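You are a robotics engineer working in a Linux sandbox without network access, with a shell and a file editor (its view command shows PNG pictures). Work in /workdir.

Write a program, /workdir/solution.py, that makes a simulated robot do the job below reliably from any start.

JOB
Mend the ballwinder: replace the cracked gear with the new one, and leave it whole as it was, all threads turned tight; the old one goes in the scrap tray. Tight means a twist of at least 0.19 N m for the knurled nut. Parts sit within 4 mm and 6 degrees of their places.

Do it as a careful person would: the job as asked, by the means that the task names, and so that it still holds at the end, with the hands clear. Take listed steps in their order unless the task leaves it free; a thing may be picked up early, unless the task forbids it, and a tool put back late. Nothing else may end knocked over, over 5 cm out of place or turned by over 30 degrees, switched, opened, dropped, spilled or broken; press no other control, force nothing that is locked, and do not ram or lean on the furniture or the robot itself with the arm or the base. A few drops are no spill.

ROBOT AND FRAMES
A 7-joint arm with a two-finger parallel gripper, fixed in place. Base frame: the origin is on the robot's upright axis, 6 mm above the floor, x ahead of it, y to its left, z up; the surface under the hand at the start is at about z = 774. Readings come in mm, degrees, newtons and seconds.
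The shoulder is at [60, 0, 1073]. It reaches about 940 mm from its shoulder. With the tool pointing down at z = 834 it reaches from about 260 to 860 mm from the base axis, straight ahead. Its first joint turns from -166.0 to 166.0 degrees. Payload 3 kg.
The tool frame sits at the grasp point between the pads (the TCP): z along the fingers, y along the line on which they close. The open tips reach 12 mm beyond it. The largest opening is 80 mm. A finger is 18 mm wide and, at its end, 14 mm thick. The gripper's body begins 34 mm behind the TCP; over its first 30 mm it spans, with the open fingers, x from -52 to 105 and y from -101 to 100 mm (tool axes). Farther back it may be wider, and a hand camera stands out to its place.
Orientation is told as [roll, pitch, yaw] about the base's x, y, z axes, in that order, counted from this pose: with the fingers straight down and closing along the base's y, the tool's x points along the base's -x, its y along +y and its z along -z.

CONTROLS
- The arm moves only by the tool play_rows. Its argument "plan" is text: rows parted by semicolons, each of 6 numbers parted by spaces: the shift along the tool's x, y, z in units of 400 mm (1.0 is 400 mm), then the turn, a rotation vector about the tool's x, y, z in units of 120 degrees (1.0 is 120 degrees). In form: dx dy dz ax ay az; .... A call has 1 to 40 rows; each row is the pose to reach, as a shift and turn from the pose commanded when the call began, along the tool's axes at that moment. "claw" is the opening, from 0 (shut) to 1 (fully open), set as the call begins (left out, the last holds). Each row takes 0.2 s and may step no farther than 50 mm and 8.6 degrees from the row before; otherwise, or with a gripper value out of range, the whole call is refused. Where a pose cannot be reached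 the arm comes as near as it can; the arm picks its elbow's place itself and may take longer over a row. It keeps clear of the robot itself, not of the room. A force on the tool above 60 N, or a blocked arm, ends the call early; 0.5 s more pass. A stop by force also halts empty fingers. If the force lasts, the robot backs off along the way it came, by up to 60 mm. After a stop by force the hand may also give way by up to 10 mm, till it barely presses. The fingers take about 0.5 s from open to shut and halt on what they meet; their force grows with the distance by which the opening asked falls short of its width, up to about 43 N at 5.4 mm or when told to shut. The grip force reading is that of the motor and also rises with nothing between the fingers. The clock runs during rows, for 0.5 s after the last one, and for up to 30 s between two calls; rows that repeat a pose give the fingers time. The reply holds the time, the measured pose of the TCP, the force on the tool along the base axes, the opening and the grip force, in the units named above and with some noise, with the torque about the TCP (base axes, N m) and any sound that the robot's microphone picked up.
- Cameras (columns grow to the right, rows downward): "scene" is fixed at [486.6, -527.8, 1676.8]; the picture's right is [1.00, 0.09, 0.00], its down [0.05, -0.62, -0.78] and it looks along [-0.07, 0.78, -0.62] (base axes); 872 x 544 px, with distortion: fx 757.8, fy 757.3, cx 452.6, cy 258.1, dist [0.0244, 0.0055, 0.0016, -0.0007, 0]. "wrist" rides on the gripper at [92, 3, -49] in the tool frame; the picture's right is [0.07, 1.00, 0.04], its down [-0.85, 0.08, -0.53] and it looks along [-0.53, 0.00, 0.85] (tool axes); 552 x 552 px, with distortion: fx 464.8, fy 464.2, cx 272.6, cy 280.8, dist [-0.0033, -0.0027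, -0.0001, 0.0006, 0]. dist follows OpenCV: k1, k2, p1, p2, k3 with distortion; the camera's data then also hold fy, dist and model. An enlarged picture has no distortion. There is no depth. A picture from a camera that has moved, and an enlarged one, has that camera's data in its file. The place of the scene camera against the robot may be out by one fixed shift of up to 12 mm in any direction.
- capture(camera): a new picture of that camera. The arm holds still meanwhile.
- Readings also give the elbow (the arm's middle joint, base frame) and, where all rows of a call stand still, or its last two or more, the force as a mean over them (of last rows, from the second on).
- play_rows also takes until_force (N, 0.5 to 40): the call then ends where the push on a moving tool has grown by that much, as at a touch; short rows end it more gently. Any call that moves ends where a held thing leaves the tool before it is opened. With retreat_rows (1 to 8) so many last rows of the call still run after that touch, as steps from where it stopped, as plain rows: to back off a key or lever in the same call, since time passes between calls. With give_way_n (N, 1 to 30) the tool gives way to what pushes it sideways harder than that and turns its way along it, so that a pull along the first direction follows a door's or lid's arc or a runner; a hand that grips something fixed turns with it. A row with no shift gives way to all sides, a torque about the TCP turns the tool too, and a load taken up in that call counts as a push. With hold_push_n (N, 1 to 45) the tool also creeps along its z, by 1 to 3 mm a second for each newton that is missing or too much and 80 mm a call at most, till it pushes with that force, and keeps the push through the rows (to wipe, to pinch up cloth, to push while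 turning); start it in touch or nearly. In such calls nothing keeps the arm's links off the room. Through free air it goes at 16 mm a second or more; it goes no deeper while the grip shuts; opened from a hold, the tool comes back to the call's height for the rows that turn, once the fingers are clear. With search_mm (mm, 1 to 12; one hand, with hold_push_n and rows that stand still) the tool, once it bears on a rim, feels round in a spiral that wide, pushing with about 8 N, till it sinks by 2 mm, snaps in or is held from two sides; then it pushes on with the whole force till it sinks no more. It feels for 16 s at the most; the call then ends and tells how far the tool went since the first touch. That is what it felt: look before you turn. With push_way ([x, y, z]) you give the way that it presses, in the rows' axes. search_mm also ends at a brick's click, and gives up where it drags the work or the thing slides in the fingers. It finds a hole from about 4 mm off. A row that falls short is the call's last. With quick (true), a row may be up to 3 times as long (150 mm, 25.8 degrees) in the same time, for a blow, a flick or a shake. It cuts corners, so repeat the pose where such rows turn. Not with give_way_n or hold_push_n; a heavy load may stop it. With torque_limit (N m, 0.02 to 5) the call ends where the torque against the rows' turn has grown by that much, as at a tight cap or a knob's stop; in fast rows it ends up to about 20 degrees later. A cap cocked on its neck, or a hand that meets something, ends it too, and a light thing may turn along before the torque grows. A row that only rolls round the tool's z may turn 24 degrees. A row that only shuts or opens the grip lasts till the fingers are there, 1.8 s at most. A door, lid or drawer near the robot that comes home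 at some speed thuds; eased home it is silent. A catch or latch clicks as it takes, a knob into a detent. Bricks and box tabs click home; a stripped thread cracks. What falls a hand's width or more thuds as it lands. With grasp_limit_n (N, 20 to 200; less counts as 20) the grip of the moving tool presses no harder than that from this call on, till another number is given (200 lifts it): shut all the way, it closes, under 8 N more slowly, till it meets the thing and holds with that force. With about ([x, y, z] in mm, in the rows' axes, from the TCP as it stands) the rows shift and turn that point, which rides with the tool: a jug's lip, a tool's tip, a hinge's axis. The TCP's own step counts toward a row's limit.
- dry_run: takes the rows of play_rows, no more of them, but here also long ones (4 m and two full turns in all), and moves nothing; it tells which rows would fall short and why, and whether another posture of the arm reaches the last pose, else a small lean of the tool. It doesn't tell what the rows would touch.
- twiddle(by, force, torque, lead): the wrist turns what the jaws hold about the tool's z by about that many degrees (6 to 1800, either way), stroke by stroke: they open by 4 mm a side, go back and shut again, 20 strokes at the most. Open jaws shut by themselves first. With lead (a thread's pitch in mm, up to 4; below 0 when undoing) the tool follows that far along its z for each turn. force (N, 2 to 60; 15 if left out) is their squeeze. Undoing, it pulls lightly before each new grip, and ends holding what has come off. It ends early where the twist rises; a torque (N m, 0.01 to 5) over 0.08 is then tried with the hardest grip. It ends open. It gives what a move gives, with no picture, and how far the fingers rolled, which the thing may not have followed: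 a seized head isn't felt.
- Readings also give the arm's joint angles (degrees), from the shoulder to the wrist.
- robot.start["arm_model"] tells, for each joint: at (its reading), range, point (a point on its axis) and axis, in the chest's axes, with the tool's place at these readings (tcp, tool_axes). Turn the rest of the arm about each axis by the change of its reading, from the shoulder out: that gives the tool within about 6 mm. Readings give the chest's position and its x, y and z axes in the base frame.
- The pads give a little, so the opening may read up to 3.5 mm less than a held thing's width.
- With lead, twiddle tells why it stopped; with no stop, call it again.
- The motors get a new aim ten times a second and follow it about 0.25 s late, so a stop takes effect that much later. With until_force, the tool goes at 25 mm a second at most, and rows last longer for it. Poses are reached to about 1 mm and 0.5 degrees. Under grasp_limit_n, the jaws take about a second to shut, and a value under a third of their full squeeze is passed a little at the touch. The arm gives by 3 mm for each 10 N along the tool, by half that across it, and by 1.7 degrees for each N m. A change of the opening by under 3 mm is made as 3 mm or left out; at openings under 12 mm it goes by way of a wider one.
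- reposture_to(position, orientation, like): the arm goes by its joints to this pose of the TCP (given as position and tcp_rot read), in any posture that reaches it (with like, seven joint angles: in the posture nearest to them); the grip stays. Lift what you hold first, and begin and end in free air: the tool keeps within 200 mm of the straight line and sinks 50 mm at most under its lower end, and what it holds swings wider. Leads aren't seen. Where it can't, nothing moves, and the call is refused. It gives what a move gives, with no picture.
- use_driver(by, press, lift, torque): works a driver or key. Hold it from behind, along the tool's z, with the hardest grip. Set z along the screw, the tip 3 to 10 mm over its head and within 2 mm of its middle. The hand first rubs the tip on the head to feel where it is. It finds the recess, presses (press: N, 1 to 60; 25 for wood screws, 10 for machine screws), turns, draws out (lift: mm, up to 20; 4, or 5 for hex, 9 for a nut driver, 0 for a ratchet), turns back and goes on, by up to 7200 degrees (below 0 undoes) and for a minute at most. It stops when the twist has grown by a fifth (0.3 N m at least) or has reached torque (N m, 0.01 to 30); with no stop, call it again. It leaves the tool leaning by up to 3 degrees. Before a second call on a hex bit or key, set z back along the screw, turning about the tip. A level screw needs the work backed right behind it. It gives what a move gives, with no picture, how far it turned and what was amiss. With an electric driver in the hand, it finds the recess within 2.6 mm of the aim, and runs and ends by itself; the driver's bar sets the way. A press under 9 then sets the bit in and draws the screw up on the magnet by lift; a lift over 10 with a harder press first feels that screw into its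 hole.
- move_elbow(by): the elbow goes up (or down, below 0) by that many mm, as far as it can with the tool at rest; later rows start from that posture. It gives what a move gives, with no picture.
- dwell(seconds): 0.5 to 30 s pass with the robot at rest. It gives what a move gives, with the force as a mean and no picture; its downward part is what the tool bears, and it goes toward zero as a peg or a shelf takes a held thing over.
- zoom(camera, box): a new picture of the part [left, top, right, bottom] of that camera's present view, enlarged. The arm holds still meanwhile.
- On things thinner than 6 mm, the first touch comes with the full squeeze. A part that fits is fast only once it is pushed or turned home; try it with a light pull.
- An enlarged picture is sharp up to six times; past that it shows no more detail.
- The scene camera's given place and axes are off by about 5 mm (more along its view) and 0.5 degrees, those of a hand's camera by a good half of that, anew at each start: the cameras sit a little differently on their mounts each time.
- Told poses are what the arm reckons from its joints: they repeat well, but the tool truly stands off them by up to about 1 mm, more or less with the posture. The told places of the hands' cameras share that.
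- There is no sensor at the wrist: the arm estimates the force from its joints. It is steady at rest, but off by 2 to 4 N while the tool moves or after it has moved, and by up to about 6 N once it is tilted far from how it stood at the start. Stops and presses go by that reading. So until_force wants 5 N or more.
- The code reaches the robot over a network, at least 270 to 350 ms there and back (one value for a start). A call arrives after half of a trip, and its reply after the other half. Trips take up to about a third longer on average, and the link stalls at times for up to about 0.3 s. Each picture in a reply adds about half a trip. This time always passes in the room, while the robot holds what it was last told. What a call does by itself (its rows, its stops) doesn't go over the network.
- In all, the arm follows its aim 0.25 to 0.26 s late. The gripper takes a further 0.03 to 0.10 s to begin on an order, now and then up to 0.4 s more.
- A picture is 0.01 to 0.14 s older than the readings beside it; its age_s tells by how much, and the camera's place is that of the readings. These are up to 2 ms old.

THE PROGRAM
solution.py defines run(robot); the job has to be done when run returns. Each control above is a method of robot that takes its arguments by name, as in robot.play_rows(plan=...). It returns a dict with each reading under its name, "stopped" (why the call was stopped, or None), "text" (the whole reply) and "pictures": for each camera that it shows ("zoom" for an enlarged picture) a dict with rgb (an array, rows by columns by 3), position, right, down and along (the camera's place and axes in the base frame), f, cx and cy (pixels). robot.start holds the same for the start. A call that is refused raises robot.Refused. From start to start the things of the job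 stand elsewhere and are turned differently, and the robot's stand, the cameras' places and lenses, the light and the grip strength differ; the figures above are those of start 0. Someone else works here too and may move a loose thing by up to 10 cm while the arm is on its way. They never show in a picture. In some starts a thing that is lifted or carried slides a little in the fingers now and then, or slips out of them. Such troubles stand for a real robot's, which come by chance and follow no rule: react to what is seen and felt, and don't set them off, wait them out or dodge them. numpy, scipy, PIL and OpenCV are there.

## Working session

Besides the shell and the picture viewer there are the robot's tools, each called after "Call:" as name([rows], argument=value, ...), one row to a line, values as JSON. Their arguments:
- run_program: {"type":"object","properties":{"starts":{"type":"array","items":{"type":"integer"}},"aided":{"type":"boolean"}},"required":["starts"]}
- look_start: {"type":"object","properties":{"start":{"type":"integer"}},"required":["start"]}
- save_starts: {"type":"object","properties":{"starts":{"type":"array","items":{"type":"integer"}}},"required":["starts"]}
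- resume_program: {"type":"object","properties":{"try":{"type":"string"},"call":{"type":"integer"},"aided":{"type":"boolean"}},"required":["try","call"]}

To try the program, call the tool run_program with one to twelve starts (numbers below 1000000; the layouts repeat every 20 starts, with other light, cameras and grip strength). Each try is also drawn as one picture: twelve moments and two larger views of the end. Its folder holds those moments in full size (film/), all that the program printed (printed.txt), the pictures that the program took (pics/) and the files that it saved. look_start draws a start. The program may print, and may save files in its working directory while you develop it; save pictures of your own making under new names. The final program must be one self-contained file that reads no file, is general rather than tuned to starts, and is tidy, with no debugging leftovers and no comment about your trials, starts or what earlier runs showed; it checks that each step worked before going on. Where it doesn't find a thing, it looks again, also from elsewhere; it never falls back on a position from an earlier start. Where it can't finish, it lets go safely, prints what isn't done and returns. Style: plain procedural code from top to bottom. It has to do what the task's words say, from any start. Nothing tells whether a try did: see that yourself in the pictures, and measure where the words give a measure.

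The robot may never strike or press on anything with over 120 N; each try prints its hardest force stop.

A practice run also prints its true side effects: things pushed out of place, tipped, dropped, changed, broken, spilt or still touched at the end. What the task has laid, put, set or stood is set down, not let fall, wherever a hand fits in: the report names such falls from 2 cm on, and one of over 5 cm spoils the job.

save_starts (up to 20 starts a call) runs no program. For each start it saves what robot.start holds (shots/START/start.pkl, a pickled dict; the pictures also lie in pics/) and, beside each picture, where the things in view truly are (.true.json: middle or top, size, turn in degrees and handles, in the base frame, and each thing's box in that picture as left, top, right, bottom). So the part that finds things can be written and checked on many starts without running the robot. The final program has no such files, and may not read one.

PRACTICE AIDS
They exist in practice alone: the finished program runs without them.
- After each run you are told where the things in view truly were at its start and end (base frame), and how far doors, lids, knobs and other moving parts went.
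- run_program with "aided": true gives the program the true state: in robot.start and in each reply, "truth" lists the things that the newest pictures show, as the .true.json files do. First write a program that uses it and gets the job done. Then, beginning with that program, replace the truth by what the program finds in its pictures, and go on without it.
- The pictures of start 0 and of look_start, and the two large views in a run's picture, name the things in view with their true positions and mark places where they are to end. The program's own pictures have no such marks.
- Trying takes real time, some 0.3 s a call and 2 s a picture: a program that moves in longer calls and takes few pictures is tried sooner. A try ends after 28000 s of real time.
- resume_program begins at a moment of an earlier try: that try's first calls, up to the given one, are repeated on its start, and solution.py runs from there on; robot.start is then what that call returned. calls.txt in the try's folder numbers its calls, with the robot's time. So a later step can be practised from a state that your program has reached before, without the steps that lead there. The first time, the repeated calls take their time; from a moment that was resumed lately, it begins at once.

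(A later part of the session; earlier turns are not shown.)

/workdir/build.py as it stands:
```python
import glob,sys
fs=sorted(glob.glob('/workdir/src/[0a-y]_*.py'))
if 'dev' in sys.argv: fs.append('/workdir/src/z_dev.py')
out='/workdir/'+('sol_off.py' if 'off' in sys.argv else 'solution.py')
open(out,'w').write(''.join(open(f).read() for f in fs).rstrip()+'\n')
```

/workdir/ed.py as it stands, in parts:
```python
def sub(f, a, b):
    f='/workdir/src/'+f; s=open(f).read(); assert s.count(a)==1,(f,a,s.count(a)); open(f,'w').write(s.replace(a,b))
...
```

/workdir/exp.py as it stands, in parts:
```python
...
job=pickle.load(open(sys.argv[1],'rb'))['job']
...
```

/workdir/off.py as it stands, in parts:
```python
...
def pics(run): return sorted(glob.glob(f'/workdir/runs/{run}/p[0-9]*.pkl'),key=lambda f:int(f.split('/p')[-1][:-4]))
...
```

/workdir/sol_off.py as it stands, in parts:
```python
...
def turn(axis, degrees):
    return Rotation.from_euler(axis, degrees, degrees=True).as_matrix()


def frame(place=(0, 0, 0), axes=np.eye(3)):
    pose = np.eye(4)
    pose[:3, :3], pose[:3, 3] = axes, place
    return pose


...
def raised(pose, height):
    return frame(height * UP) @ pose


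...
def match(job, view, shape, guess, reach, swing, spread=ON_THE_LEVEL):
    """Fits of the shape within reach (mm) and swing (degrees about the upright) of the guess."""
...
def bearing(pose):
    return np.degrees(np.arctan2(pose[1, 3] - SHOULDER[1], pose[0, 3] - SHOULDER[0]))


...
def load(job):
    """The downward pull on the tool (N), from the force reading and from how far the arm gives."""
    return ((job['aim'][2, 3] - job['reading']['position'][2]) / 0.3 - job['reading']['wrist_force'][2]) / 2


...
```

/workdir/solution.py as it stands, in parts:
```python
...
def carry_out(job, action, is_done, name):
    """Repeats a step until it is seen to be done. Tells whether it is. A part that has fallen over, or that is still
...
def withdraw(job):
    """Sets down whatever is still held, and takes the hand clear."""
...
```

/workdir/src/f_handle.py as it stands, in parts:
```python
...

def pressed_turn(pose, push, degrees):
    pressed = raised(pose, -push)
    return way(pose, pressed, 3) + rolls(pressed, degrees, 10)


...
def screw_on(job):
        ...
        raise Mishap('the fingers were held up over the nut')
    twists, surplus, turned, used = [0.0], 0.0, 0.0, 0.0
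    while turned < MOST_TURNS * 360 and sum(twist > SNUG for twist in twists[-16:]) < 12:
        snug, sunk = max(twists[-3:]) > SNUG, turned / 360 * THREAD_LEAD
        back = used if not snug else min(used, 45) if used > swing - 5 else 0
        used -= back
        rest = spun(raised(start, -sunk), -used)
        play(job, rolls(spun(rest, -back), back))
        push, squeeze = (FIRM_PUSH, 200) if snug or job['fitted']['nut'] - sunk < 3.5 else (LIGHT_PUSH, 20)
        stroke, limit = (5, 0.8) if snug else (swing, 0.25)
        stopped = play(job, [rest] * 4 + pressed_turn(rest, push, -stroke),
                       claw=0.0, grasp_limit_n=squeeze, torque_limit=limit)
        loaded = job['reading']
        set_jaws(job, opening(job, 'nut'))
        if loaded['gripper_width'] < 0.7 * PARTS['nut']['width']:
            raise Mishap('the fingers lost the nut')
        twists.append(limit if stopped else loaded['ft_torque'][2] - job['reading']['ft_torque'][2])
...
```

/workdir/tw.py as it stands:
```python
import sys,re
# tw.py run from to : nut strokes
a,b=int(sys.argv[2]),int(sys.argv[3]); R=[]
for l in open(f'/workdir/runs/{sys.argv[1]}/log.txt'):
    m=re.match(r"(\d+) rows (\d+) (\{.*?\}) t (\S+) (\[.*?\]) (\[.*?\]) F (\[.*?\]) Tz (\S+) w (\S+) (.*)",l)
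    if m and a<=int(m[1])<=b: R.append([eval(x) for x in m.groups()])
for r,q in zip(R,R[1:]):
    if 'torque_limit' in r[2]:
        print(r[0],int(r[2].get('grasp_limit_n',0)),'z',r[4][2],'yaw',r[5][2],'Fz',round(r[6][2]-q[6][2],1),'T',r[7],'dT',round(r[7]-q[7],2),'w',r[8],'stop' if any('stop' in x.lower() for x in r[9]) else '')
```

```bash
cd /workdir && cat src/e_look.py; cat ty4.py; ls runs | tail -20
```

```text
# ---------------------------------------------------------------- finding things

SURE_FIT, GOOD_FIT, FAIR_FIT = 0.55, 0.5, 0.42


def overview(job, point, yaw, height):
    """A picture of the point, taken with the fingers that high over it."""
    pose = hand(point + height * UP, yaw)
    eye = pose @ job['camera']
    pose[:3, 3] += point - eye[:3, 3] - eye[:3, 2] * (point[2] - eye[2, 3]) / eye[2, 2]
    outward = (pose[:3, 3] - SHOULDER) * [1, 1, 0]
    pose[:3, 3] += unit(outward) * (max(0.0, 300 - np.linalg.norm(outward)) - 1.2 * overreach(pose))
    travel(job, pose, **({} if job['held'] else {'claw': 1.0}))
    return look(job)


def look(job):
    """A wrist picture. What the hand holds is measured in it, since it may have slid in the fingers."""
    view, name = take_picture(job, 'wrist'), job['held']
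    if not name:
        return view
    tool = tool_pose(job['reading'])
    held, shape = tool @ job['grip'], GEAR if 'gear' in name else PARTS[name]['shape']
    spread = (0.05, 0.2, 1, 0.1, 1 if name == 'crank' else 0.1, 1 if 'gear' in name else 0.2)
    fits = [fit(job, [view], shape, raised(held, -slide), spread, tool[:3, :3]) for slide in np.arange(-3, 14, 1.5)]
    quality, pose = max(fits, key=lambda item: item[0] - 0.01 * distance(item[1], held))
    if quality > 0.25 and distance(pose, held) > 1:
        held = pose if name == 'crank' else raised(held, pose[2, 3] - held[2, 3])
        job['grip'] = np.linalg.inv(tool) @ held
    return behind(job, view, shape, held)


def ground_colours(job, views, points):
    """The logarithm of each point's colour, from the picture that has it nearest its middle; NaN if unseen."""
    colours, nearest = np.full(points.shape, np.nan), np.full(points.shape[:2], np.inf)
    for view in views:
        pixels = project(job, view, points)
        away = np.linalg.norm(pixels - view['centre'], axis=2)
        better = in_sight(job, view, points.reshape(-1, 3)).reshape(away.shape) & (away < nearest)
        colours[better], nearest[better] = np.log(colours_at(view, pixels).clip(0) + 8)[better], away[better]
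    return colours


def find_board(job, views, height):
    """Sets the purple board's pose (y away from the robot) and size. Tells whether it was seen."""
    points = square_grid(1100, 5).reshape(441, 441, 3) + height * UP
    red, green, blue = np.moveaxis(ground_colours(job, views, points), 2, 0)
    tint = np.nan_to_num(np.minimum(blue - green, red - green + 0.3), nan=-1)
    broad = cv2.blur(tint.clip(0, 0.3), (71, 71)) * (np.linalg.norm(points[..., :2], axis=2) < 880)
    near = np.linalg.norm(points - points.reshape(-1, 3)[np.argmax(broad)], axis=2) < 550
    purple = near & (tint > max(0.0, np.sort(tint[near])[-1500] - 0.2))
    purple = cv2.morphologyEx(purple.astype(np.uint8), cv2.MORPH_OPEN, np.ones((3, 3)))
    _, labels, stats, _ = cv2.connectedComponentsWithStats(purple)
    patch = (labels > 0) & (stats[labels, cv2.CC_STAT_AREA] > 400)
    if patch.sum() < 1500:
        return False
    middle, sides, yaw = cv2.minAreaRect(points[patch][:, :2].astype(np.float32))
    board = level((*middle, height), yaw + 90 * (sides[1] > sides[0]))
    job['board'] = spun(board, 180 * (board[:2, 1] @ (board[:2, 3] - SHOULDER[:2]) < 0))
    job['board size'] = np.sort(sides)[::-1] + 5
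    return True


def sighting(job, view, pose):
    points, normals = outline(job, view, shape_of(job, 'winder'), pose, 300)
    return view, points, normals, project(job, view, apply(sized(job, pose), points))


def first_sight(job):
    """Finds the board in the scene picture, else by looking round with the wrist, and then the winder on it."""
    start, height = job['aim'], TABLE_HEIGHT + BOARD_HEIGHT
    views = [take_picture(job, 'wrist')]
    job['camera'] = np.linalg.inv(start) @ views[0]['told']
    job['where']['winder'] = frame(height * UP)
    for aside in (0, 5, -35, 35, -70, 70):
        if aside:
            ahead = bearing(start) + aside
            views.append(overview(job, apply(level((60, 0, height), ahead), (600, 0, 0)), ahead, 350))
        if find_board(job, views if aside else [take_picture(job, 'scene')], height):
            view = overview(job, job['board'][:3, 3] + 40 * UP, bearing(job['board']) + aside, 270)
            quality, pose = best_of(found for rise in (-24, -12, 0, 12, 24) for found in match(
                job, view, shape_of(job, 'winder'), raised(job['board'], rise), 150, 180 if aside else 40, ANY_WAY))
            if quality > GOOD_FIT:
                job['where']['winder'] = level(pose[:3, 3], yaw_of(pose))
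                return sighting(job, view, pose)
    raise Mishap('the ballwinder was not found')


def agree(job, sightings):
    """Sets the camera's seat on its bracket and the winder's size and pose so that all sightings agree."""
    winder = job['where']['winder']

    def misfit(values):
        job['mount'], job['scale'] = nudged(np.eye(4), values[:6]), 1 + values[6] / 100
        job['where']['winder'] = spun(frame(values[7:10]) @ winder, values[10])
        errors = [np.sum((project(job, view, apply(sized(job, job['where']['winder']), points)) - pixels) * normals, 1)
                  for view, points, normals, pixels in sightings]
        return np.r_[np.concatenate(errors) / 4, values[:7] / [3, 3, 3, 0.3, 0.3, 0.3, 4]]

    misfit(least_squares(misfit, np.zeros(11), loss='soft_l1').x)


def calibrate(job):
    """Looks at the winder from all round, then touches the spool's top for the true height."""
    sightings = [first_sight(job)]
    for yaw, height, aside in ((-80, 170, 0), (-30, 160, 40), (30, 150, -40), (90, 200, 0), (160, 150, 0)):
        winder = job['where']['winder']
        view = overview(job, apply(winder, (aside, 0, 40)), bearing(winder) + yaw, height)
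        quality, pose = best_of(found for rise in (-14, -7, 0, 7, 14) for found in match(
            job, view, shape_of(job, 'winder'), raised(winder, rise), 36, 2, ANY_WAY))
        if quality > GOOD_FIT:
            sightings.append(sighting(job, view, pose))
            agree(job, sightings)
    if len(sightings) < 5:
        raise Mishap('the ballwinder could not be measured')
    top = on_winder(job, (SPOOL_X, 0, SPOOL_TOP))
    touch = hand(top[:3, 3] + FINGERTIP * UP, yaw_of(top) + 90)
    travel(job, touch, claw=0.0)
    if not feel(job, raised(touch, -12), force=6, stride=1.5):
        raise Mishap('the spool was not felt where it was seen')
    error = job['aim'][2, 3] - touch[2, 3]
    job['where']['winder'] = raised(job['where']['winder'], error)
    job['mount'] = frame(-error * job['camera'][2, :3]) @ job['mount']
    return [view for view, *_ in sightings]


def map_ground(job, views):
    """Notes where something may be set down: on the board, and where the table in front of it is bare."""
    half = job['board size'] / 2
    x, y = np.meshgrid(np.arange(-350, 351, 5.0), np.arange(-half[1] - 155, half[1], 5.0), indexing='ij')
    beyond = np.maximum(abs(x) - half[0], abs(y) - half[1])
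    points = apply(job['board'], np.stack([x, y, -BOARD_HEIGHT * (beyond > 0)], 2))
    colours = ground_colours(job, views, points)
    unlike = colours - np.nanmedian(colours[(beyond > 15) & (abs(x) < 200)], axis=0)
    like_table = (np.ptp(unlike, axis=2) < 0.4) & (abs(unlike.mean(2) + 0.3) < 1.1)
    job['ground'] = points, (beyond < -15) | (beyond > 15) & like_table


def free_places(job, name):
    """Places for a part, clear of the other things and of where something has gone wrong, each with a cost."""
    points, bare = job['ground']
    along, length, depth = PARTS[name]['berth']
    taken = clearances(obstacles(job, name)[2:], points + 8 * UP).min(0) < 10
    for pose in job['failed']:
        bare = bare & (np.linalg.norm(points[..., :2] - pose[:2, 3], axis=2) > 15)
    unfit = 15000 - cv2.blur(15000.0 - np.maximum(1500 * ~bare, 15000 * taken), (depth // 5 + 1, length // 5 + 1),
                             borderType=cv2.BORDER_CONSTANT)
    astray = apply(np.linalg.inv(job['board']), points) - (along, -job['board size'][1] / 2 - 80, -BOARD_HEIGHT)
    costs, places = np.linalg.norm(astray * (0.3, 1, 5), axis=2) + unfit, []
    for _ in range(25):
        best = np.unravel_index(np.argmin(costs), costs.shape)
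        places.append((costs[best], level(points[best], yaw_of(job['board']))))
        costs[np.linalg.norm(points - points[best], axis=2) < 35] = np.inf
    return places


def unhidden(job, views, name):
    """The pictures, without what the board and the winder hide of this thing."""
    if name == 'winder':
        return views
    x, y = job['board size'] / 2 / job['scale'] - 3
    views = [behind(job, view, block(-x, x, -y, y, -BOARD_HEIGHT, -3), job['board']) for view in views]
    return [behind(job, view, shape_of(job, 'winder', name), job['where']['winder']) for view in views]


def likely_shapes(job, name):
    doubt = name == 'winder' and job['astray'] in job['fitted']
    return [shape_of(job, name)] + [shape_of(job, name, job['astray'])] * doubt


def with_teeth(job, views, name, quality, pose):
    """A gear's fit, checked and turned by its teeth. The other gear does not count."""
    if 'gear' not in name:
        return quality, pose
    other = job['where'].get('old gear' if name == 'new gear' else 'new gear', np.eye(4))
    wave = max((tooth_wave(job, view, pose, 23.3, 20) for view in views), key=abs)
    return (quality * min(1.0, abs(wave) / 0.06) * (distance(pose, other) > 15),
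            pose @ level((0, 0, 0), np.degrees(np.angle(-wave)) / 20))


def sight(job, view, name):
    """How well the picture shows a thing about where it was last known, and its pose."""
    view, = unhidden(job, [view], name)
    return best_of(with_teeth(job, [view], name, *found) for shape in likely_shapes(job, name)
                   for found in match(job, view, shape, job['where'][name], 12, 0 if is_round(name) else 4))


def attitudes(name, fallen):
    """The ways in which a thing may stand or, if it has fallen, lie."""
    if name == 'tray':
        return [turn('z', yaw) * [size, size, 1] for yaw in range(0, 90, 10) for size in np.arange(0.88, 1.24, 0.02)]
    if is_round(name):
        return [turn('xz', (roll, yaw)) for roll in range(0, 181 if fallen else 1, 15)
                for yaw in np.linspace(0, 360, 1 + int(24 * np.sin(np.radians(roll))), endpoint=False)]
    rolls = (0, -20, 20) if name == 'cover' else (0, -25, 25, -60, 60, -90, 90, -115, 115, -155, 155, 180)
    leans = [(roll, pitch) for roll in rolls for pitch in (0, -20, 20)] if fallen else [(0, 0)]
    return [turn('xyz', (*lean, yaw)) for lean in leans for yaw in range(-84, 276 if name == 'crank' else 90, 12)]


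def scan(job, views, name, spot, fallen):
    """How well pictures from several sides show a thing within some 150 mm of the spot, and its pose."""
    views, bodies, found = unhidden(job, views, name), obstacles(job, name), []
    heading = turn('z', yaw_of(job['where'][name]))
    for shape in likely_shapes(job, name):
        step = max(2.5, np.ptp(shape['start'], axis=0).max() / 18)
        pyramid = [[shrunk(view, (2.5 / step) ** power) for view in views] for power in (1, 0.5, 0)]
        heights = (-BOARD_HEIGHT, 0, 13, 23, 32, 41, 53, 66)[:8 if fallen else 2]
        shifts = np.vstack([square_grid(50, step) + height * UP for height in heights])
        poses = [resting(job, name, spot, heading @ axes) for axes in attitudes(name, fallen)]
        poses = [frame(tile) @ pose for tile in square_grid(100, 100) for pose in poses]
        for pose in search(job, pyramid[0], shape, poses, shifts, 30 if fallen or name == 'tray' else 8):
            for pictures in pyramid:
                quality, pose = fit(job, pictures, shape, pose, [3, 3, 3] + [4 * (name in PARTS)] * 2 + [4])
            quality *= min(1, 2 * share_in_sight(job, views, shape, pose))
            if name == 'nut':
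                quality *= min(1, 1.5 * black_share(job, views, apply(pose, circle(7, 11))))
            if name == 'tray':
                buried = clearances(bodies, apply(pose, rectangle(-28, 28, -28, 28, 8))).min(0) < 0
                quality *= buried.sum() < 2
            if name in PARTS:
                quality -= 0.02 * np.clip(abs(clearances(bodies, corners_of(job, name, pose)).min()) - 2, 0, 8)
            found.append(with_teeth(job, views, name, quality, pose))
    return best_of(found)


def seek(job, name):
    """Searches for a thing round where it was last known and, unless it is plain to see there, farther off."""
    last, found = job['where'][name], []
    for x, y in ((0, 0), (0, -130), (200, -40), (-200, -40), (0, 100), (400, -40), (-400, -40)):
        spot = apply(np.linalg.inv(job['board']), last[:3, 3]) + (x, y, 0)
        spot = apply(job['board'], np.clip(spot, (-330, -200, 0), (330, 60, 0)))
        views = [overview(job, spot, bearing(frame(spot)) + yaw, 220) for yaw in (-85, -5, 75, 155)]
        found += [scan(job, views, name, spot, fallen) for fallen in {False, name in PARTS}]
        quality, pose = best_of(found)
        if quality > (FAIR_FIT if name == 'winder' else SURE_FIT):
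            break
    if quality < FAIR_FIT:
        raise Mishap(f'the {name} was not found')
    job['where'][name] = level(pose[:3, 3], yaw_of(pose)) if name in PARTS and stands(job, pose) else pose


def approach(job, name, hand_pose, **options):
    """Hovers over the hand's pose at a thing, once that thing is seen to be in place. Gives the view from there."""
    for _ in range(6):
        before = job['where'][name]
        travel(job, hand_pose(), **options)
        view = look(job)
        quality, pose = sight(job, view, name)
        if quality > GOOD_FIT or (quality > FAIR_FIT and distance(before, pose) < 2):
            job['where'][name] = pose
            if distance(before, pose) < 8:
                return view
        else:
            seek(job, name)
            if not stands(job, job['where'][name]):
                raise Mishap(f'the {name} has fallen over')
            if distance(before, job['where'][name]) < 3:
                travel(job, hand_pose(), **options)
                return view
    raise Mishap(f'the {name} could not be made out')


def pose_on_pin(job, view, name):
    """How well a part is seen on its pin, its height over its seat, and its pose. Without the nut, the crank droops."""
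    seat, facts, views = seat_of(job, name), PARTS[name], unhidden(job, [view], name)
    spread = (0.5, 0.3, 0.5, 0.5, 2, 2) if name == 'crank' else (0.3, 0.3, 1, 0.3, 0.3, 0.3)
    fits = [fit(job, views, facts['shape'], raised(seat, rise) @ drooping(droop), spread, seat[:3, :3])
            for rise in range(0, facts['pin'], 2) for droop in range(0, 17 if name == 'crank' else 1, 4)]
    quality, pose = max(fits, key=lambda item: item[0] - 0.005 * distance(item[1], seat))
    return quality, pose[2, 3] - seat[2, 3] - 0.2 * tilt_of(pose), pose


def locate(job, name):
    """Finds out where a part has come to rest after leaving the fingers."""
    last = job['where'][name]
    if name in job['fitted'] or np.linalg.norm(difference(last, seat_of(job, name))[:2]) < 40:
        job['fitted'][name] = 0.0
        for yaw in hand_yaw(job['aim']), bearing(last) + 10, bearing(last) + 130:
            view = approach(job, 'winder', lambda: hand(seat_of(job, name)[:3, 3], yaw), claw=1.0)
            quality, rise, _ = pose_on_pin(job, view, name)
            if quality > SURE_FIT:
                job['fitted'][name], job['astray'] = rise if rise > SEATED else 0.0, None
                return
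        del job['fitted'][name]
    if stands(job, last):
        job['where'][name] = level(last[:3, 3], yaw_of(last))
        approach(job, name, lambda: hand_on(job, name, job['where'][name], usual_grip(job, name)), claw=1.0)
    else:
        seek(job, name)
    job['astray'] = None


def survey(job):
    """Finds the winder, the free ground, the new gear and the tray. Tells whether that worked."""
    job.update(mount=np.eye(4), scale=1.0, where={})
    try:
        views = calibrate(job)
        job['board'][2, 3] = job['where']['winder'][2, 3]
        board, winder = job['board'], job['where']['winder']
        ends = [overview(job, apply(board, (x, -90, 0)), yaw_of(board) + 90, 360) for x in (-160, 160)]
        find_board(job, views + ends, board[2, 3])
        map_ground(job, [behind(job, view, shape_of(job, 'winder'), winder) for view in ends])
        for name, x in (('new gear', 200), ('tray', -200)):
            job['where'][name] = job['board'] @ frame((x, 0, 0))
            seek(job, name)
    except Mishap as mishap:
        print(f'Trouble: {mishap}.')
        return False
    return True
from off import *
import re
for run in sys.argv[1:]:
    last=None; out=[]
    for f in pics(run):
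        d=pickle.load(open(f,'rb')); job=d['job']; T={t['name']:t for t in d['truth'] or []}
        if 'winding spool' not in T or 'ground' not in job: continue
        y=T['winding spool']['yaw']
        if job['held']=='spool': tag='H'; me=yaw_of(tool_pose(job['reading'])@job['grip']); tag+='(g%.0f)'%wrap(me-hand_yaw(tool_pose(job['reading'])))
        elif 'spool' in job['fitted']: tag='F'; me=yaw_of(job['where']['winder'])
        else: tag='P'; me=yaw_of(job['where']['spool'])
        e=round(wrap(y-me))
        if last is None or tag!=last[0] or abs(e-last[1])>1: out.append(f"{f.split('/p')[-1][:-4]}{tag}:{e}"); last=(tag,e)
    print(run,*out)
    R=[]
    for l in open(f'/workdir/runs/{run}/log.txt'):
        m=re.match(r"(\d+) rows (\d+) (\{.*?\}) t (\S+) (\[.*?\]) (\[.*?\]) F (\[.*?\]) Tz (\S+) w (\S+) (.*)",l)
        if m: R.append([eval(x) for x in m.groups()])
    A=[]
    for p,r,q in zip(R,R[1:],R[2:]):
        if r[2].get('torque_limit')==0.25 and r[2].get('grasp_limit_n')==200 and not any('stop' in x for x in r[9]):
            M=turn('z',-bearing(frame(r[4]))); A.append(np.r_[M@(np.array(r[4])-p[4]),M@(np.array(r[6])-q[6])]); pos=r[4]
    print('   n',len(A),'radius %.0f'%np.hypot(pos[0]-60,pos[1]),'shift,force',np.mean(A,0).round(1))
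049_start204
050_start204
050_start205
050_start206
050_start207
050_start208
050_start209
050_start210
050_start211
051_start210
052_start210
053_start210
054_start210
054_start211
054_start212
054_start213
054_start214
054_start215
054_start216
054_start217
```

```bash
cd /workdir && cat exp.py; cat tw.sh; python3 ty4.py 054_start210 054_start214 054_start217 2>&1 | tail; for r in 054_start210 054_start214 054_start217; do echo $r; grep -n "torque_limit" runs/$r/log.txt | head -2 | cut -c1-150; ls runs/$r/*.pkl | tail -12 | xargs -n1 basename | tr '\n' ' '; echo; done
```

```text
# exp.py pkl < body : builds a dev solution that starts from a saved job
import sys,os,pickle,base64,textwrap
os.system('python3 /workdir/build.py dev')
job=pickle.load(open(sys.argv[1],'rb'))['job']
body=sys.stdin.read()
open('/workdir/solution.py','a').write(f'''
import base64
def tell(job, tag, *names):
    r = job['reading']
    print(tag, r['position'], r['tcp_rot'], 'F', r['wrist_force'], 'Tz', r['ft_torque'][2], 'w', r['gripper_width'], (r['stopped'] or '')[:150],
          *[f"{{k}}{{[int(x) for x in t['centre']]}} y{{t['yaw']:.0f}} t{{t['tilt']}} f{{t['foot_top_z'][0]:.0f}};" for k in names for t in r['truth'] if k in t['name'] and 'centre' in t])
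def run(robot):
    job = _pk.loads(base64.b64decode({base64.b64encode(pickle.dumps(job))!r}))
    job.update(robot=_Spy(robot), reading=robot.start, aim=tool_pose(robot.start))
'''+textwrap.indent(body,'    '))
python3 /workdir/tw.py $1 $2 $3 | awk '{printf "%s:%s z%d y%d F%d dT%s w%s%s| ", $1,($2==200?"H":"l"),$4*10%1000,$6,$8,$12,$14,($15=="stop"?"S":"")}'; echo
054_start210 023F:0 047H(g140):0 054P:0 217H(g-90):1 225F:1 249F:6
   n 18 radius 682 shift,force [ 0.9  0.3 -0.4 -0.7  0.8 15.2]
054_start214 023F:0 047H(g120):0 054P:0 196H(g-90):0 204F:0
   n 12 radius 560 shift,force [ -1.2  -0.4  -0.2 -11.7  -0.5  19.9]
054_start217 023F:0 047H(g120):1 054P:1 206H(g-90):0 214F:0 268F:15 275F:8 456F:10 503F:8
   n 20 radius 507 shift,force [ -1.2  -0.3  -0.2 -11.2  -0.6  21.3]
054_start210
442:259 rows 13 {'torque_limit': 0.25} t 631.7 [526.3, 495.4, 902.0] [-0.1, 0.0, -63.0] F [-1.1, -1.5, 1.2] Tz 0.01 w 26.3 []
464:272 rows 15 {'claw': 0.0, 'grasp_limit_n': 20.0, 'torque_limit': 0.25} t 659.0 [526.6, 495.7, 903.8] [0.0, -0.1, -63.3] F [-0.3, -2.2, 4.3] Tz 0.0
p225.pkl p227.pkl p233.pkl p249.pkl p251.pkl p257.pkl p268.pkl p334.pkl p338.pkl p342.pkl p346.pkl p353.pkl 
054_start214
380:230 rows 12 {'torque_limit': 0.25} t 526.9 [494.8, 355.3, 904.6] [0.2, 0.0, -70.7] F [-0.8, -0.1, -0.6] Tz -0.16 w 24.0 []
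402:243 rows 14 {'claw': 0.0, 'grasp_limit_n': 20.0, 'torque_limit': 0.25} t 552.4 [495.0, 355.3, 904.2] [-0.1, 0.2, -70.4] F [-1.7, 3.4, 4.4] Tz 0.04
p416.pkl p420.pkl p436.pkl p440.pkl p444.pkl p460.pkl p467.pkl p469.pkl p471.pkl p473.pkl p475.pkl p478.pkl 
054_start217
521:288 rows 9 {'torque_limit': 0.25} t 667.2 [565.4, 35.1, 888.2] [0.0, 0.0, -105.8] F [1.8, 2.3, -1.1] Tz -0.09 w 24.4 []
543:301 rows 13 {'claw': 0.0, 'grasp_limit_n': 20.0, 'torque_limit': 0.25} t 692.0 [565.4, 34.4, 887.2] [0.0, 0.0, -106.1] F [-5.1, 0.7, 3.3] Tz 0.08 
p456.pkl p460.pkl p464.pkl p477.pkl p481.pkl p485.pkl p492.pkl p494.pkl p496.pkl p498.pkl p500.pkl p503.pkl 
```

```bash
cd /workdir && python3 - <<'E'
from ed import *
sub('f_handle.py','''def pressed_turn(pose, push, degrees):
    pressed = raised(pose, -push)
''','''def pressed_turn(pose, push, degrees):
    """The push is aimed a little toward the shoulder, since the arm yields outward under it."""
    pressed = frame(-push * turn('z', bearing(pose)) @ (0.16, 0, 1)) @ pose
''')
E
ls runs/054_start217/*.pkl | xargs -n1 basename | tr '\n' ' '; python3 lg.py 054_start217 286 302 | cut -c1-170
```

```text
p002.pkl p003.pkl p005.pkl p007.pkl p009.pkl p011.pkl p013.pkl p015.pkl p019.pkl p021.pkl p023.pkl p025.pkl p027.pkl p029.pkl p032.pkl p034.pkl p036.pkl p038.pkl p040.pkl p047.pkl p054.pkl p057.pkl p109.pkl p116.pkl p119.pkl p126.pkl p133.pkl p135.pkl p142.pkl p149.pkl p151.pkl p157.pkl p164.pkl p166.pkl p168.pkl p174.pkl p181.pkl p183.pkl p189.pkl p191.pkl p198.pkl p200.pkl p206.pkl p214.pkl p216.pkl p222.pkl p224.pkl p227.pkl p230.pkl p233.pkl p238.pkl p241.pkl p244.pkl p247.pkl p268.pkl p275.pkl p277.pkl p283.pkl p285.pkl p297.pkl p357.pkl p361.pkl p365.pkl p378.pkl p382.pkl p386.pkl p396.pkl p400.pkl p404.pkl p426.pkl p430.pkl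 p434.pkl p456.pkl p460.pkl p464.pkl p477.pkl p481.pkl p485.pkl p492.pkl p494.pkl p496.pkl p498.pkl p500.pkl p503.pkl ; INHAND 286 [-0.9 -1. 2.4] tilt 0 yaw 115; INHAND 287 [-1. -0.5 2.] tilt 0 yaw 115; lower 7.1; height_over 7.1
287 >> start_nut; feel True short by -6.2; feel True short by -6.2; feel False short by 0.0
295 >> locate nut |p297; match 0.41 [0.3 -0.5 0.2 0.1]; match 0.44 [0.4 -0.2 0.2 0.1]; pose_on_pin nut (0.72 6.0 array([-0.2 -0.8 6.  0.2 0.  0.]))
297 >> screw_on; lower 0.0
```

```bash
cd /workdir && grep -n -A5 "def pressed_turn" src/f_handle.py && python3 exp.py runs/054_start217/p297.pkl <<'E'
job['fitted']['nut']=6.0; job['astray']=None
print(carry_out(job, fasten, is_seated, 'nut'))
withdraw(job)
E
tail -5 solution.py | cut -c1-150; sh tw.sh 054_start217 297 500
```

```text
15:def pressed_turn(pose, push, degrees):
16-    """The push is aimed a little toward the shoulder, since the arm yields outward under it."""
17-    pressed = frame(-push * turn('z', bearing(pose)) @ (0.16, 0, 1)) @ pose
18-    return way(pose, pressed, 3) + rolls(pressed, degrees, 10)
19-
20-
    job = _pk.loads(base64.b64decode(b'gASVbRcAAAAAAAB9lCiMB3JlYWRpbmeUfZQojAdzdG9wcGVklE6MBHRleHSUWKMBAAB0aW1lOiA2NzguOApwb3NpdGlvbjogWzU2Ni4xLCAzNS4
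    job.update(robot=_Spy(robot), reading=robot.start, aim=tool_pose(robot.start))
    job['fitted']['nut']=6.0; job['astray']=None
    print(carry_out(job, fasten, is_seated, 'nut'))
    withdraw(job)
301:l z872 y-106 F4 dT0.02 w26.0| 304:l z870 y-106 F3 dT-0.02 w24.2| 307:l z869 y-106 F6 dT-0.01 w26.0| 310:l z863 y-106 F3 dT0.03 w24.2| 313:l z860 y-106 F3 dT0.01 w26.0| 316:l z860 y-106 F3 dT0.02 w24.7| 319:l z861 y-106 F3 dT0.02 w26.0| 322:l z860 y-106 F3 dT0.01 w25.0| 325:l z852 y-106 F4 dT0.01 w25.7| 328:l z858 y-106 F2 dT-0.02 w25.2| 331:l z852 y-106 F4 dT0.0 w25.5| 334:l z849 y-106 F3 dT-0.02 w25.5| 337:l z845 y-106 F3 dT0.0 w25.5| 340:l z847 y-106 F3 dT-0.02 w25.7| 343:H z842 y-106 F21 dT-0.08 w24.2| 346:H z840 y-106 F18 dT0.0 w25.5| 349:H z836 y-106 F19 dT-0.06 w23.9| 352:H z840 y-80 F1 dT0.02 w25.5S| 355:H z837 y-85 F19 dT0.0 w25.5| 359:H z837 y-90 F20 dT0.08 w25.5| 363:H z836 y-95 F20 dT0.07 w25.5| 367:H z836 y-106 F20 dT0.02 w25.2| 370:H z835 y-105 F22 dT0.0 w24.7| 373:H z831 y-105 F19 dT0.13 w25.2| 376:H z830 y-65 F21 dT0.1 w25.2| 380:H z831 y-71 F20 dT-0.02 w25.2| 384:H z830 y-75 F19 dT0.1 w25.2| 388:H z827 y-106 F19 dT0.01 w25.5| 391:H z830 y-106 F20 dT0.15 w23.9| 394:H z828 y-66 F22 dT-0.06 w23.9| 398:H z826 y-71 F22 dT0.03 w23.9| 402:H z823 y-76 F21 dT0.02 w23.9| 406:H z826 y-106 F21 dT0.1 w24.7| 409:H z826 y-106 F23 dT-0.04 w25.0| 412:H z821 y-106 F22 dT0.03 w25.2| 415:H z822 y-106 F21 dT0.0 w24.7| 418:H z820 y-106 F22 dT0.01 w25.5| 421:H z819 y-68 F2 dT0.03 w24.2S| 424:H z816 y-73 F20 dT-0.01 w23.9| 428:H z816 y-78 F20 dT0.05 w23.9| 432:H z816 y-83 F21 dT-0.02 w23.9| 436:H z815 y-105 F20 dT-0.03 w23.9| 439:H z818 y-106 F21 dT0.1 w25.5| 442:H z815 y-106 F22 dT-0.05 w23.9| 445:H z813 y-106 F23 dT0.03 w25.5| 448:H z809 y-105 F22 dT-0.03 w24.2| 451:H z812 y-57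 F1 dT0.03 w25.2S| 454:H z809 y-62 F18 dT0.04 w25.2| 458:H z811 y-67 F20 dT0.11 w25.2| 462:H z804 y-72 F21 dT0.01 w25.2| 466:H z801 y-106 F18 dT-0.02 w23.9| 469:H z803 y-106 F24 dT-0.06 w25.5| 472:H z802 y-73 F0 dT-0.05 w23.9S| 475:H z801 y-77 F20 dT0.12 w23.9| 479:H z801 y-82 F20 dT0.25 w23.9| 483:H z801 y-87 F21 dT0.28 w23.9| 487:H z805 y-92 F21 dT0.51 w23.9| 
```

Call:
resume_program(try="054_start217", call=297, aided=true)

```text
start 217: the program ran to its end; ended at 1141 s after 211 calls; force stops 0; side effects: none; picture: runs/055_start217/film.png
truly, at the start (base frame, mm): ballwinder base middle [566.0, -26.0, 835.0], turned -88.0 degrees; large gear middle [564.0, 34.0, 836.0], turned -88.0 degrees; new gear middle [566.0, -228.0, 805.0], turned 3.0 degrees; gear cover middle [566.0, -14.0, 840.0], turned -88.0 degrees; winding spool middle [567.0, -62.0, 875.0], turned -88.0 degrees; crank middle [564.0, 57.0, 871.0], turned 92.0 degrees; knurled nut middle [564.0, 34.0, 872.0], turned -88.0 degrees; scrap top [643.0, 178.0, 799.0], turned 28.0 degrees; purple project board middle [603.0, -57.0, 783.0], turned -88.0 degrees; scrap tray middle [643.0, 178.0, 805.0], turned 28.0 degrees
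truly, at the end (base frame, mm): ballwinder base middle [571.0, -24.0, 835.0], turned -85.0 degrees; large gear middle [565.0, 35.0, 836.0], turned -84.0 degrees; gear cover middle [570.0, -12.0, 840.0], turned -85.0 degrees; winding spool middle [575.0, -60.0, 875.0], turned -77.0 degrees; crank middle [562.0, 57.0, 871.0], turned 96.0 degrees; knurled nut middle [565.0, 36.0, 872.0], turned -111.0 degrees; cracked gear middle [656.0, 178.0, 809.0], turned -62.0 degrees; scrap top [656.0, 178.0, 799.0], turned 27.0 degrees; purple project board middle [616.0, -56.0, 783.0], turned -90.0 degrees; scrap tray middle [656.0, 178.0, 805.0], turned 27.0 degrees; ballwinder leaflet middle [910.0, 60.0, 904.0], turned -87.0 degrees; starch bottle trigger middle [922.0, -180.0, 951.0], turned to -0.0 degrees (shut 0.0, open 20.0); iron middle [742.0, 342.0, 847.0], turned 3.0 degrees
truly, parts that move: iron heat dial turns from 0 (shut) to 270 (open) degrees: 0 at the start, 0 to 0 on the way, 0 at the end; starch bottle trigger turns from 0 (shut) to 20 (open) degrees: -0 at the start, -0 to -0 on the way, -0 at the end; bobbin winder start key slides from 0 (shut) to 2 (open) mm: -0 at the start, -0 to -0 on the way, -0 at the end
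True
```

```bash
cd /workdir && cat > bw.py <<'E'
from off import *
for run in sys.argv[1:]:
    last={}; out=[]
    for f in pics(run):
        d=pickle.load(open(f,'rb')); T={t['name']:t for t in d['truth'] or []}
        for k,s in (('purple project board','B'),('ballwinder base','W')):
            if k in T:
                c=np.r_[T[k]['centre'][:2],T[k]['yaw']]
                if k not in last: last[k]=(c,c)
                if np.abs(c-last[k][1]).max()>1.5:
                    out.append(f"{f.split('/p')[-1][:-4]}{s}{(c-last[k][0]).round().astype(int).tolist()}".replace(' ','')); last[k]=(last[k][0],c)
    print(run,*out)
E
python3 bw.py 054_start217 055_start217 054_start214 054_start210; python3 ty4.py 055_start217; sh tw.sh 055_start217 0 500
```

```text
054_start217 357B[2,1,0] 365W[2,1,0] 400B[4,1,-1] 434W[2,3,1] 456B[8,2,-1] 477B[12,3,-2] 477W[4,2,3]
055_start217 120B[2,1,0] 141W[1,2,1] 145B[4,1,-1] 156B[7,1,-1] 174W[3,2,2] 192B[11,0,-2]
054_start214 361B[1,2,-1] 379W[-1,1,2] 416B[3,4,-1] 420W[0,3,2] 460B[4,6,-1]
054_start210 100W[3,1,2] 334W[5,2,1] 346W[7,1,1]
055_start217 048F:8 174F:10
   n 19 radius 506 shift,force [-1.  -0.2 -0.2 -6.2 -0.8 19.9]
4:l z872 y-106 F4 dT-0.02 w26.0| 7:l z869 y-106 F4 dT0.01 w24.2| 10:l z867 y-106 F4 dT-0.02 w26.0| 13:l z862 y-106 F3 dT-0.02 w24.2| 16:l z858 y-106 F3 dT-0.06 w26.0| 19:l z855 y-106 F3 dT0.09 w24.7| 22:l z861 y-106 F4 dT-0.03 w26.0| 25:l z857 y-106 F4 dT-0.02 w25.2| 28:l z853 y-106 F4 dT0.0 w25.7| 31:l z848 y-106 F2 dT-0.04 w25.5| 34:l z853 y-106 F4 dT0.01 w25.5| 37:l z848 y-106 F4 dT-0.01 w25.7| 40:l z845 y-106 F2 dT-0.07 w24.7| 43:l z845 y-77 F0 dT0.02 w26.0S| 46:H z845 y-82 F20 dT-0.05 w25.5| 50:H z845 y-87 F20 dT0.02 w25.5| 54:H z844 y-92 F20 dT-0.01 w25.5| 58:H z845 y-106 F18 dT0.0 w25.2| 61:H z842 y-106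 F21 dT-0.03 w24.7| 64:H z838 y-106 F17 dT0.03 w25.2| 67:H z837 y-105 F16 dT-0.05 w24.2| 70:H z834 y-105 F17 dT0.0 w25.5| 73:H z832 y-106 F19 dT-0.02 w23.9| 76:H z829 y-106 F17 dT0.05 w25.5| 79:H z830 y-105 F20 dT-0.01 w23.9| 82:H z829 y-106 F19 dT-0.03 w25.5| 85:H z825 y-106 F18 dT0.12 w24.4| 88:H z823 y-106 F20 dT0.01 w25.2| 91:H z822 y-52 F0 dT0.01 w24.7S| 94:H z823 y-57 F19 dT0.02 w24.7| 98:H z824 y-62 F20 dT0.01 w24.7| 102:H z824 y-67 F19 dT0.04 w24.7| 106:H z821 y-106 F20 dT0.01 w25.5| 109:H z819 y-106 F20 dT0.07 w24.2| 112:H z818 y-106 F21 dT0.06 w25.2| 115:H z819 y-93 F3 dT-0.01 w24.7S| 118:H z816 y-98 F21 dT0.01 w24.4| 122:H z815 y-103 F22 dT0.08 w24.4| 126:H z814 y-63 F19 dT-0.01 w24.4| 130:H z811 y-105 F22 dT-0.07 w25.5| 133:H z808 y-106 F21 dT-0.01 w24.4| 136:H z809 y-105 F20 dT0.14 w25.2| 139:H z809 y-65 F19 dT0.0 w25.2| 143:H z810 y-70 F20 dT0.05 w25.2| 147:H z808 y-75 F19 dT0.0 w25.0| 151:H z806 y-94 F3 dT-0.03 w23.9S| 154:H z804 y-99 F19 dT0.02 w23.9| 158:H z804 y-104 F20 dT0.02 w23.9| 162:H z807 y-64 F19 dT0.02 w23.9| 166:H z805 y-106 F22 dT-0.05 w25.5| 169:H z805 y-69 F0 dT0.03 w23.9S| 172:H z804 y-74 F19 dT-0.01 w23.9| 176:H z804 y-79 F20 dT0.04 w23.9| 180:H z803 y-85 F19 dT0.05 w23.9| 184:H z802 y-105 F22 dT-0.03 w23.9| 187:H z802 y-94 F2 dT0.11 w25.5S| 190:H z800 y-98 F19 dT0.15 w25.5| 194:H z799 y-103 F18 dT0.2 w25.5| 198:H z800 y-63 F20 dT0.28 w25.5| 202:H z800 y-68 F19 dT0.37 w25.5| 
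```

```bash
cd /workdir && cat > ty5.py <<'E'
from off import *
import re,glob,os
for d in sorted(glob.glob('runs/04[4-9]_start*')+glob.glob('runs/05[04]_start*')):
    if not os.path.exists(d+'/log.txt'): continue
    L=open(d+'/log.txt').read().split('\n')
    k=[i for i,l in enumerate(L) if '>> screw_on' in l]
    if not k: continue
    est=[l for l in L[:k[0]] if 'pose_on_pin' in l][-1]
    Z=[]
    for l in L[k[0]:]:
        m=re.match(r"(\d+) rows (\d+) (\{.*?\}) t (\S+) (\[.*?\]) (\[.*?\]) F (\[.*?\]) Tz (\S+) w (\S+) (.*)",l)
        if m and m.group(3)=='{}' and float(m.group(9))>30: Z.append(eval(m.group(5))[2])
        if 'back_off' in l: break
    Z=np.array(Z); Z=Z[Z<Z.min()+15]
    print(d[5:],len(k),est[12:36],'sunk %.1f'%(Z[0]-Z.min()))
E
python3 ty5.py
```

```text
046_start20 1 in nut (0.62, 5.5, array sunk 7.7
046_start24 1 in nut (0.7, 5.1, array( sunk 5.7
046_start25 1 in nut (0.72, 4.5, array sunk 4.8
046_start29 1 in nut (0.62, 6.0, array sunk 6.6
046_start33 1 in nut (0.75, 6.4, array sunk 8.6
047_start30 1 in nut (0.56, 5.2, array sunk 4.8
047_start35 1 in nut (0.74, 6.3, array sunk 6.7
047_start38 1 in nut (0.7, 6.0, array( sunk 6.5
050_start204 1 in nut (0.72, 5.5, array sunk 6.1
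050_start205 1 in nut (0.67, 5.1, array sunk 5.7
050_start206 1 in nut (0.7, 4.6, array( sunk 6.4
050_start207 1 in nut (0.73, 6.1, array sunk 7.0
050_start208 1 in nut (0.65, 4.7, array sunk 5.4
050_start209 1 in nut (0.73, 6.0, array sunk 7.1
050_start210 1 in nut (0.68, 4.0, array sunk 6.4
050_start211 1 in nut (0.7, 6.0, array( sunk 6.0
054_start210 1 in nut (0.67, 3.7, array sunk 4.9
054_start211 1 in nut (0.71, 5.5, array sunk 7.2
054_start212 1 in nut (0.68, 5.0, array sunk 5.8
054_start213 1 in nut (0.76, 6.1, array sunk 8.4
054_start214 1 in nut (0.77, 4.9, array sunk 5.7
054_start215 1 in nut (0.7, 5.9, array( sunk 7.2
054_start216 1 in nut (0.74, 6.2, array sunk 7.4
054_start217 1 in nut (0.72, 6.0, array sunk 7.4
```

```bash
cd /workdir && python3 - <<'E'
from ed import *
sub('f_handle.py',"job['fitted']['nut'] - sunk < 3.5","job['fitted']['nut'] - sunk < 2")
E
python3 build.py && cp -r src src_v10 && awk 'length>120' solution.py; wc -l solution.py; python3 -c "import solution; print(solution.run)"; grep -n "open(\|pickle\|truth" solution.py
```

```text
1465 solution.py
<function run at 0x7fa4b60822a0>
```

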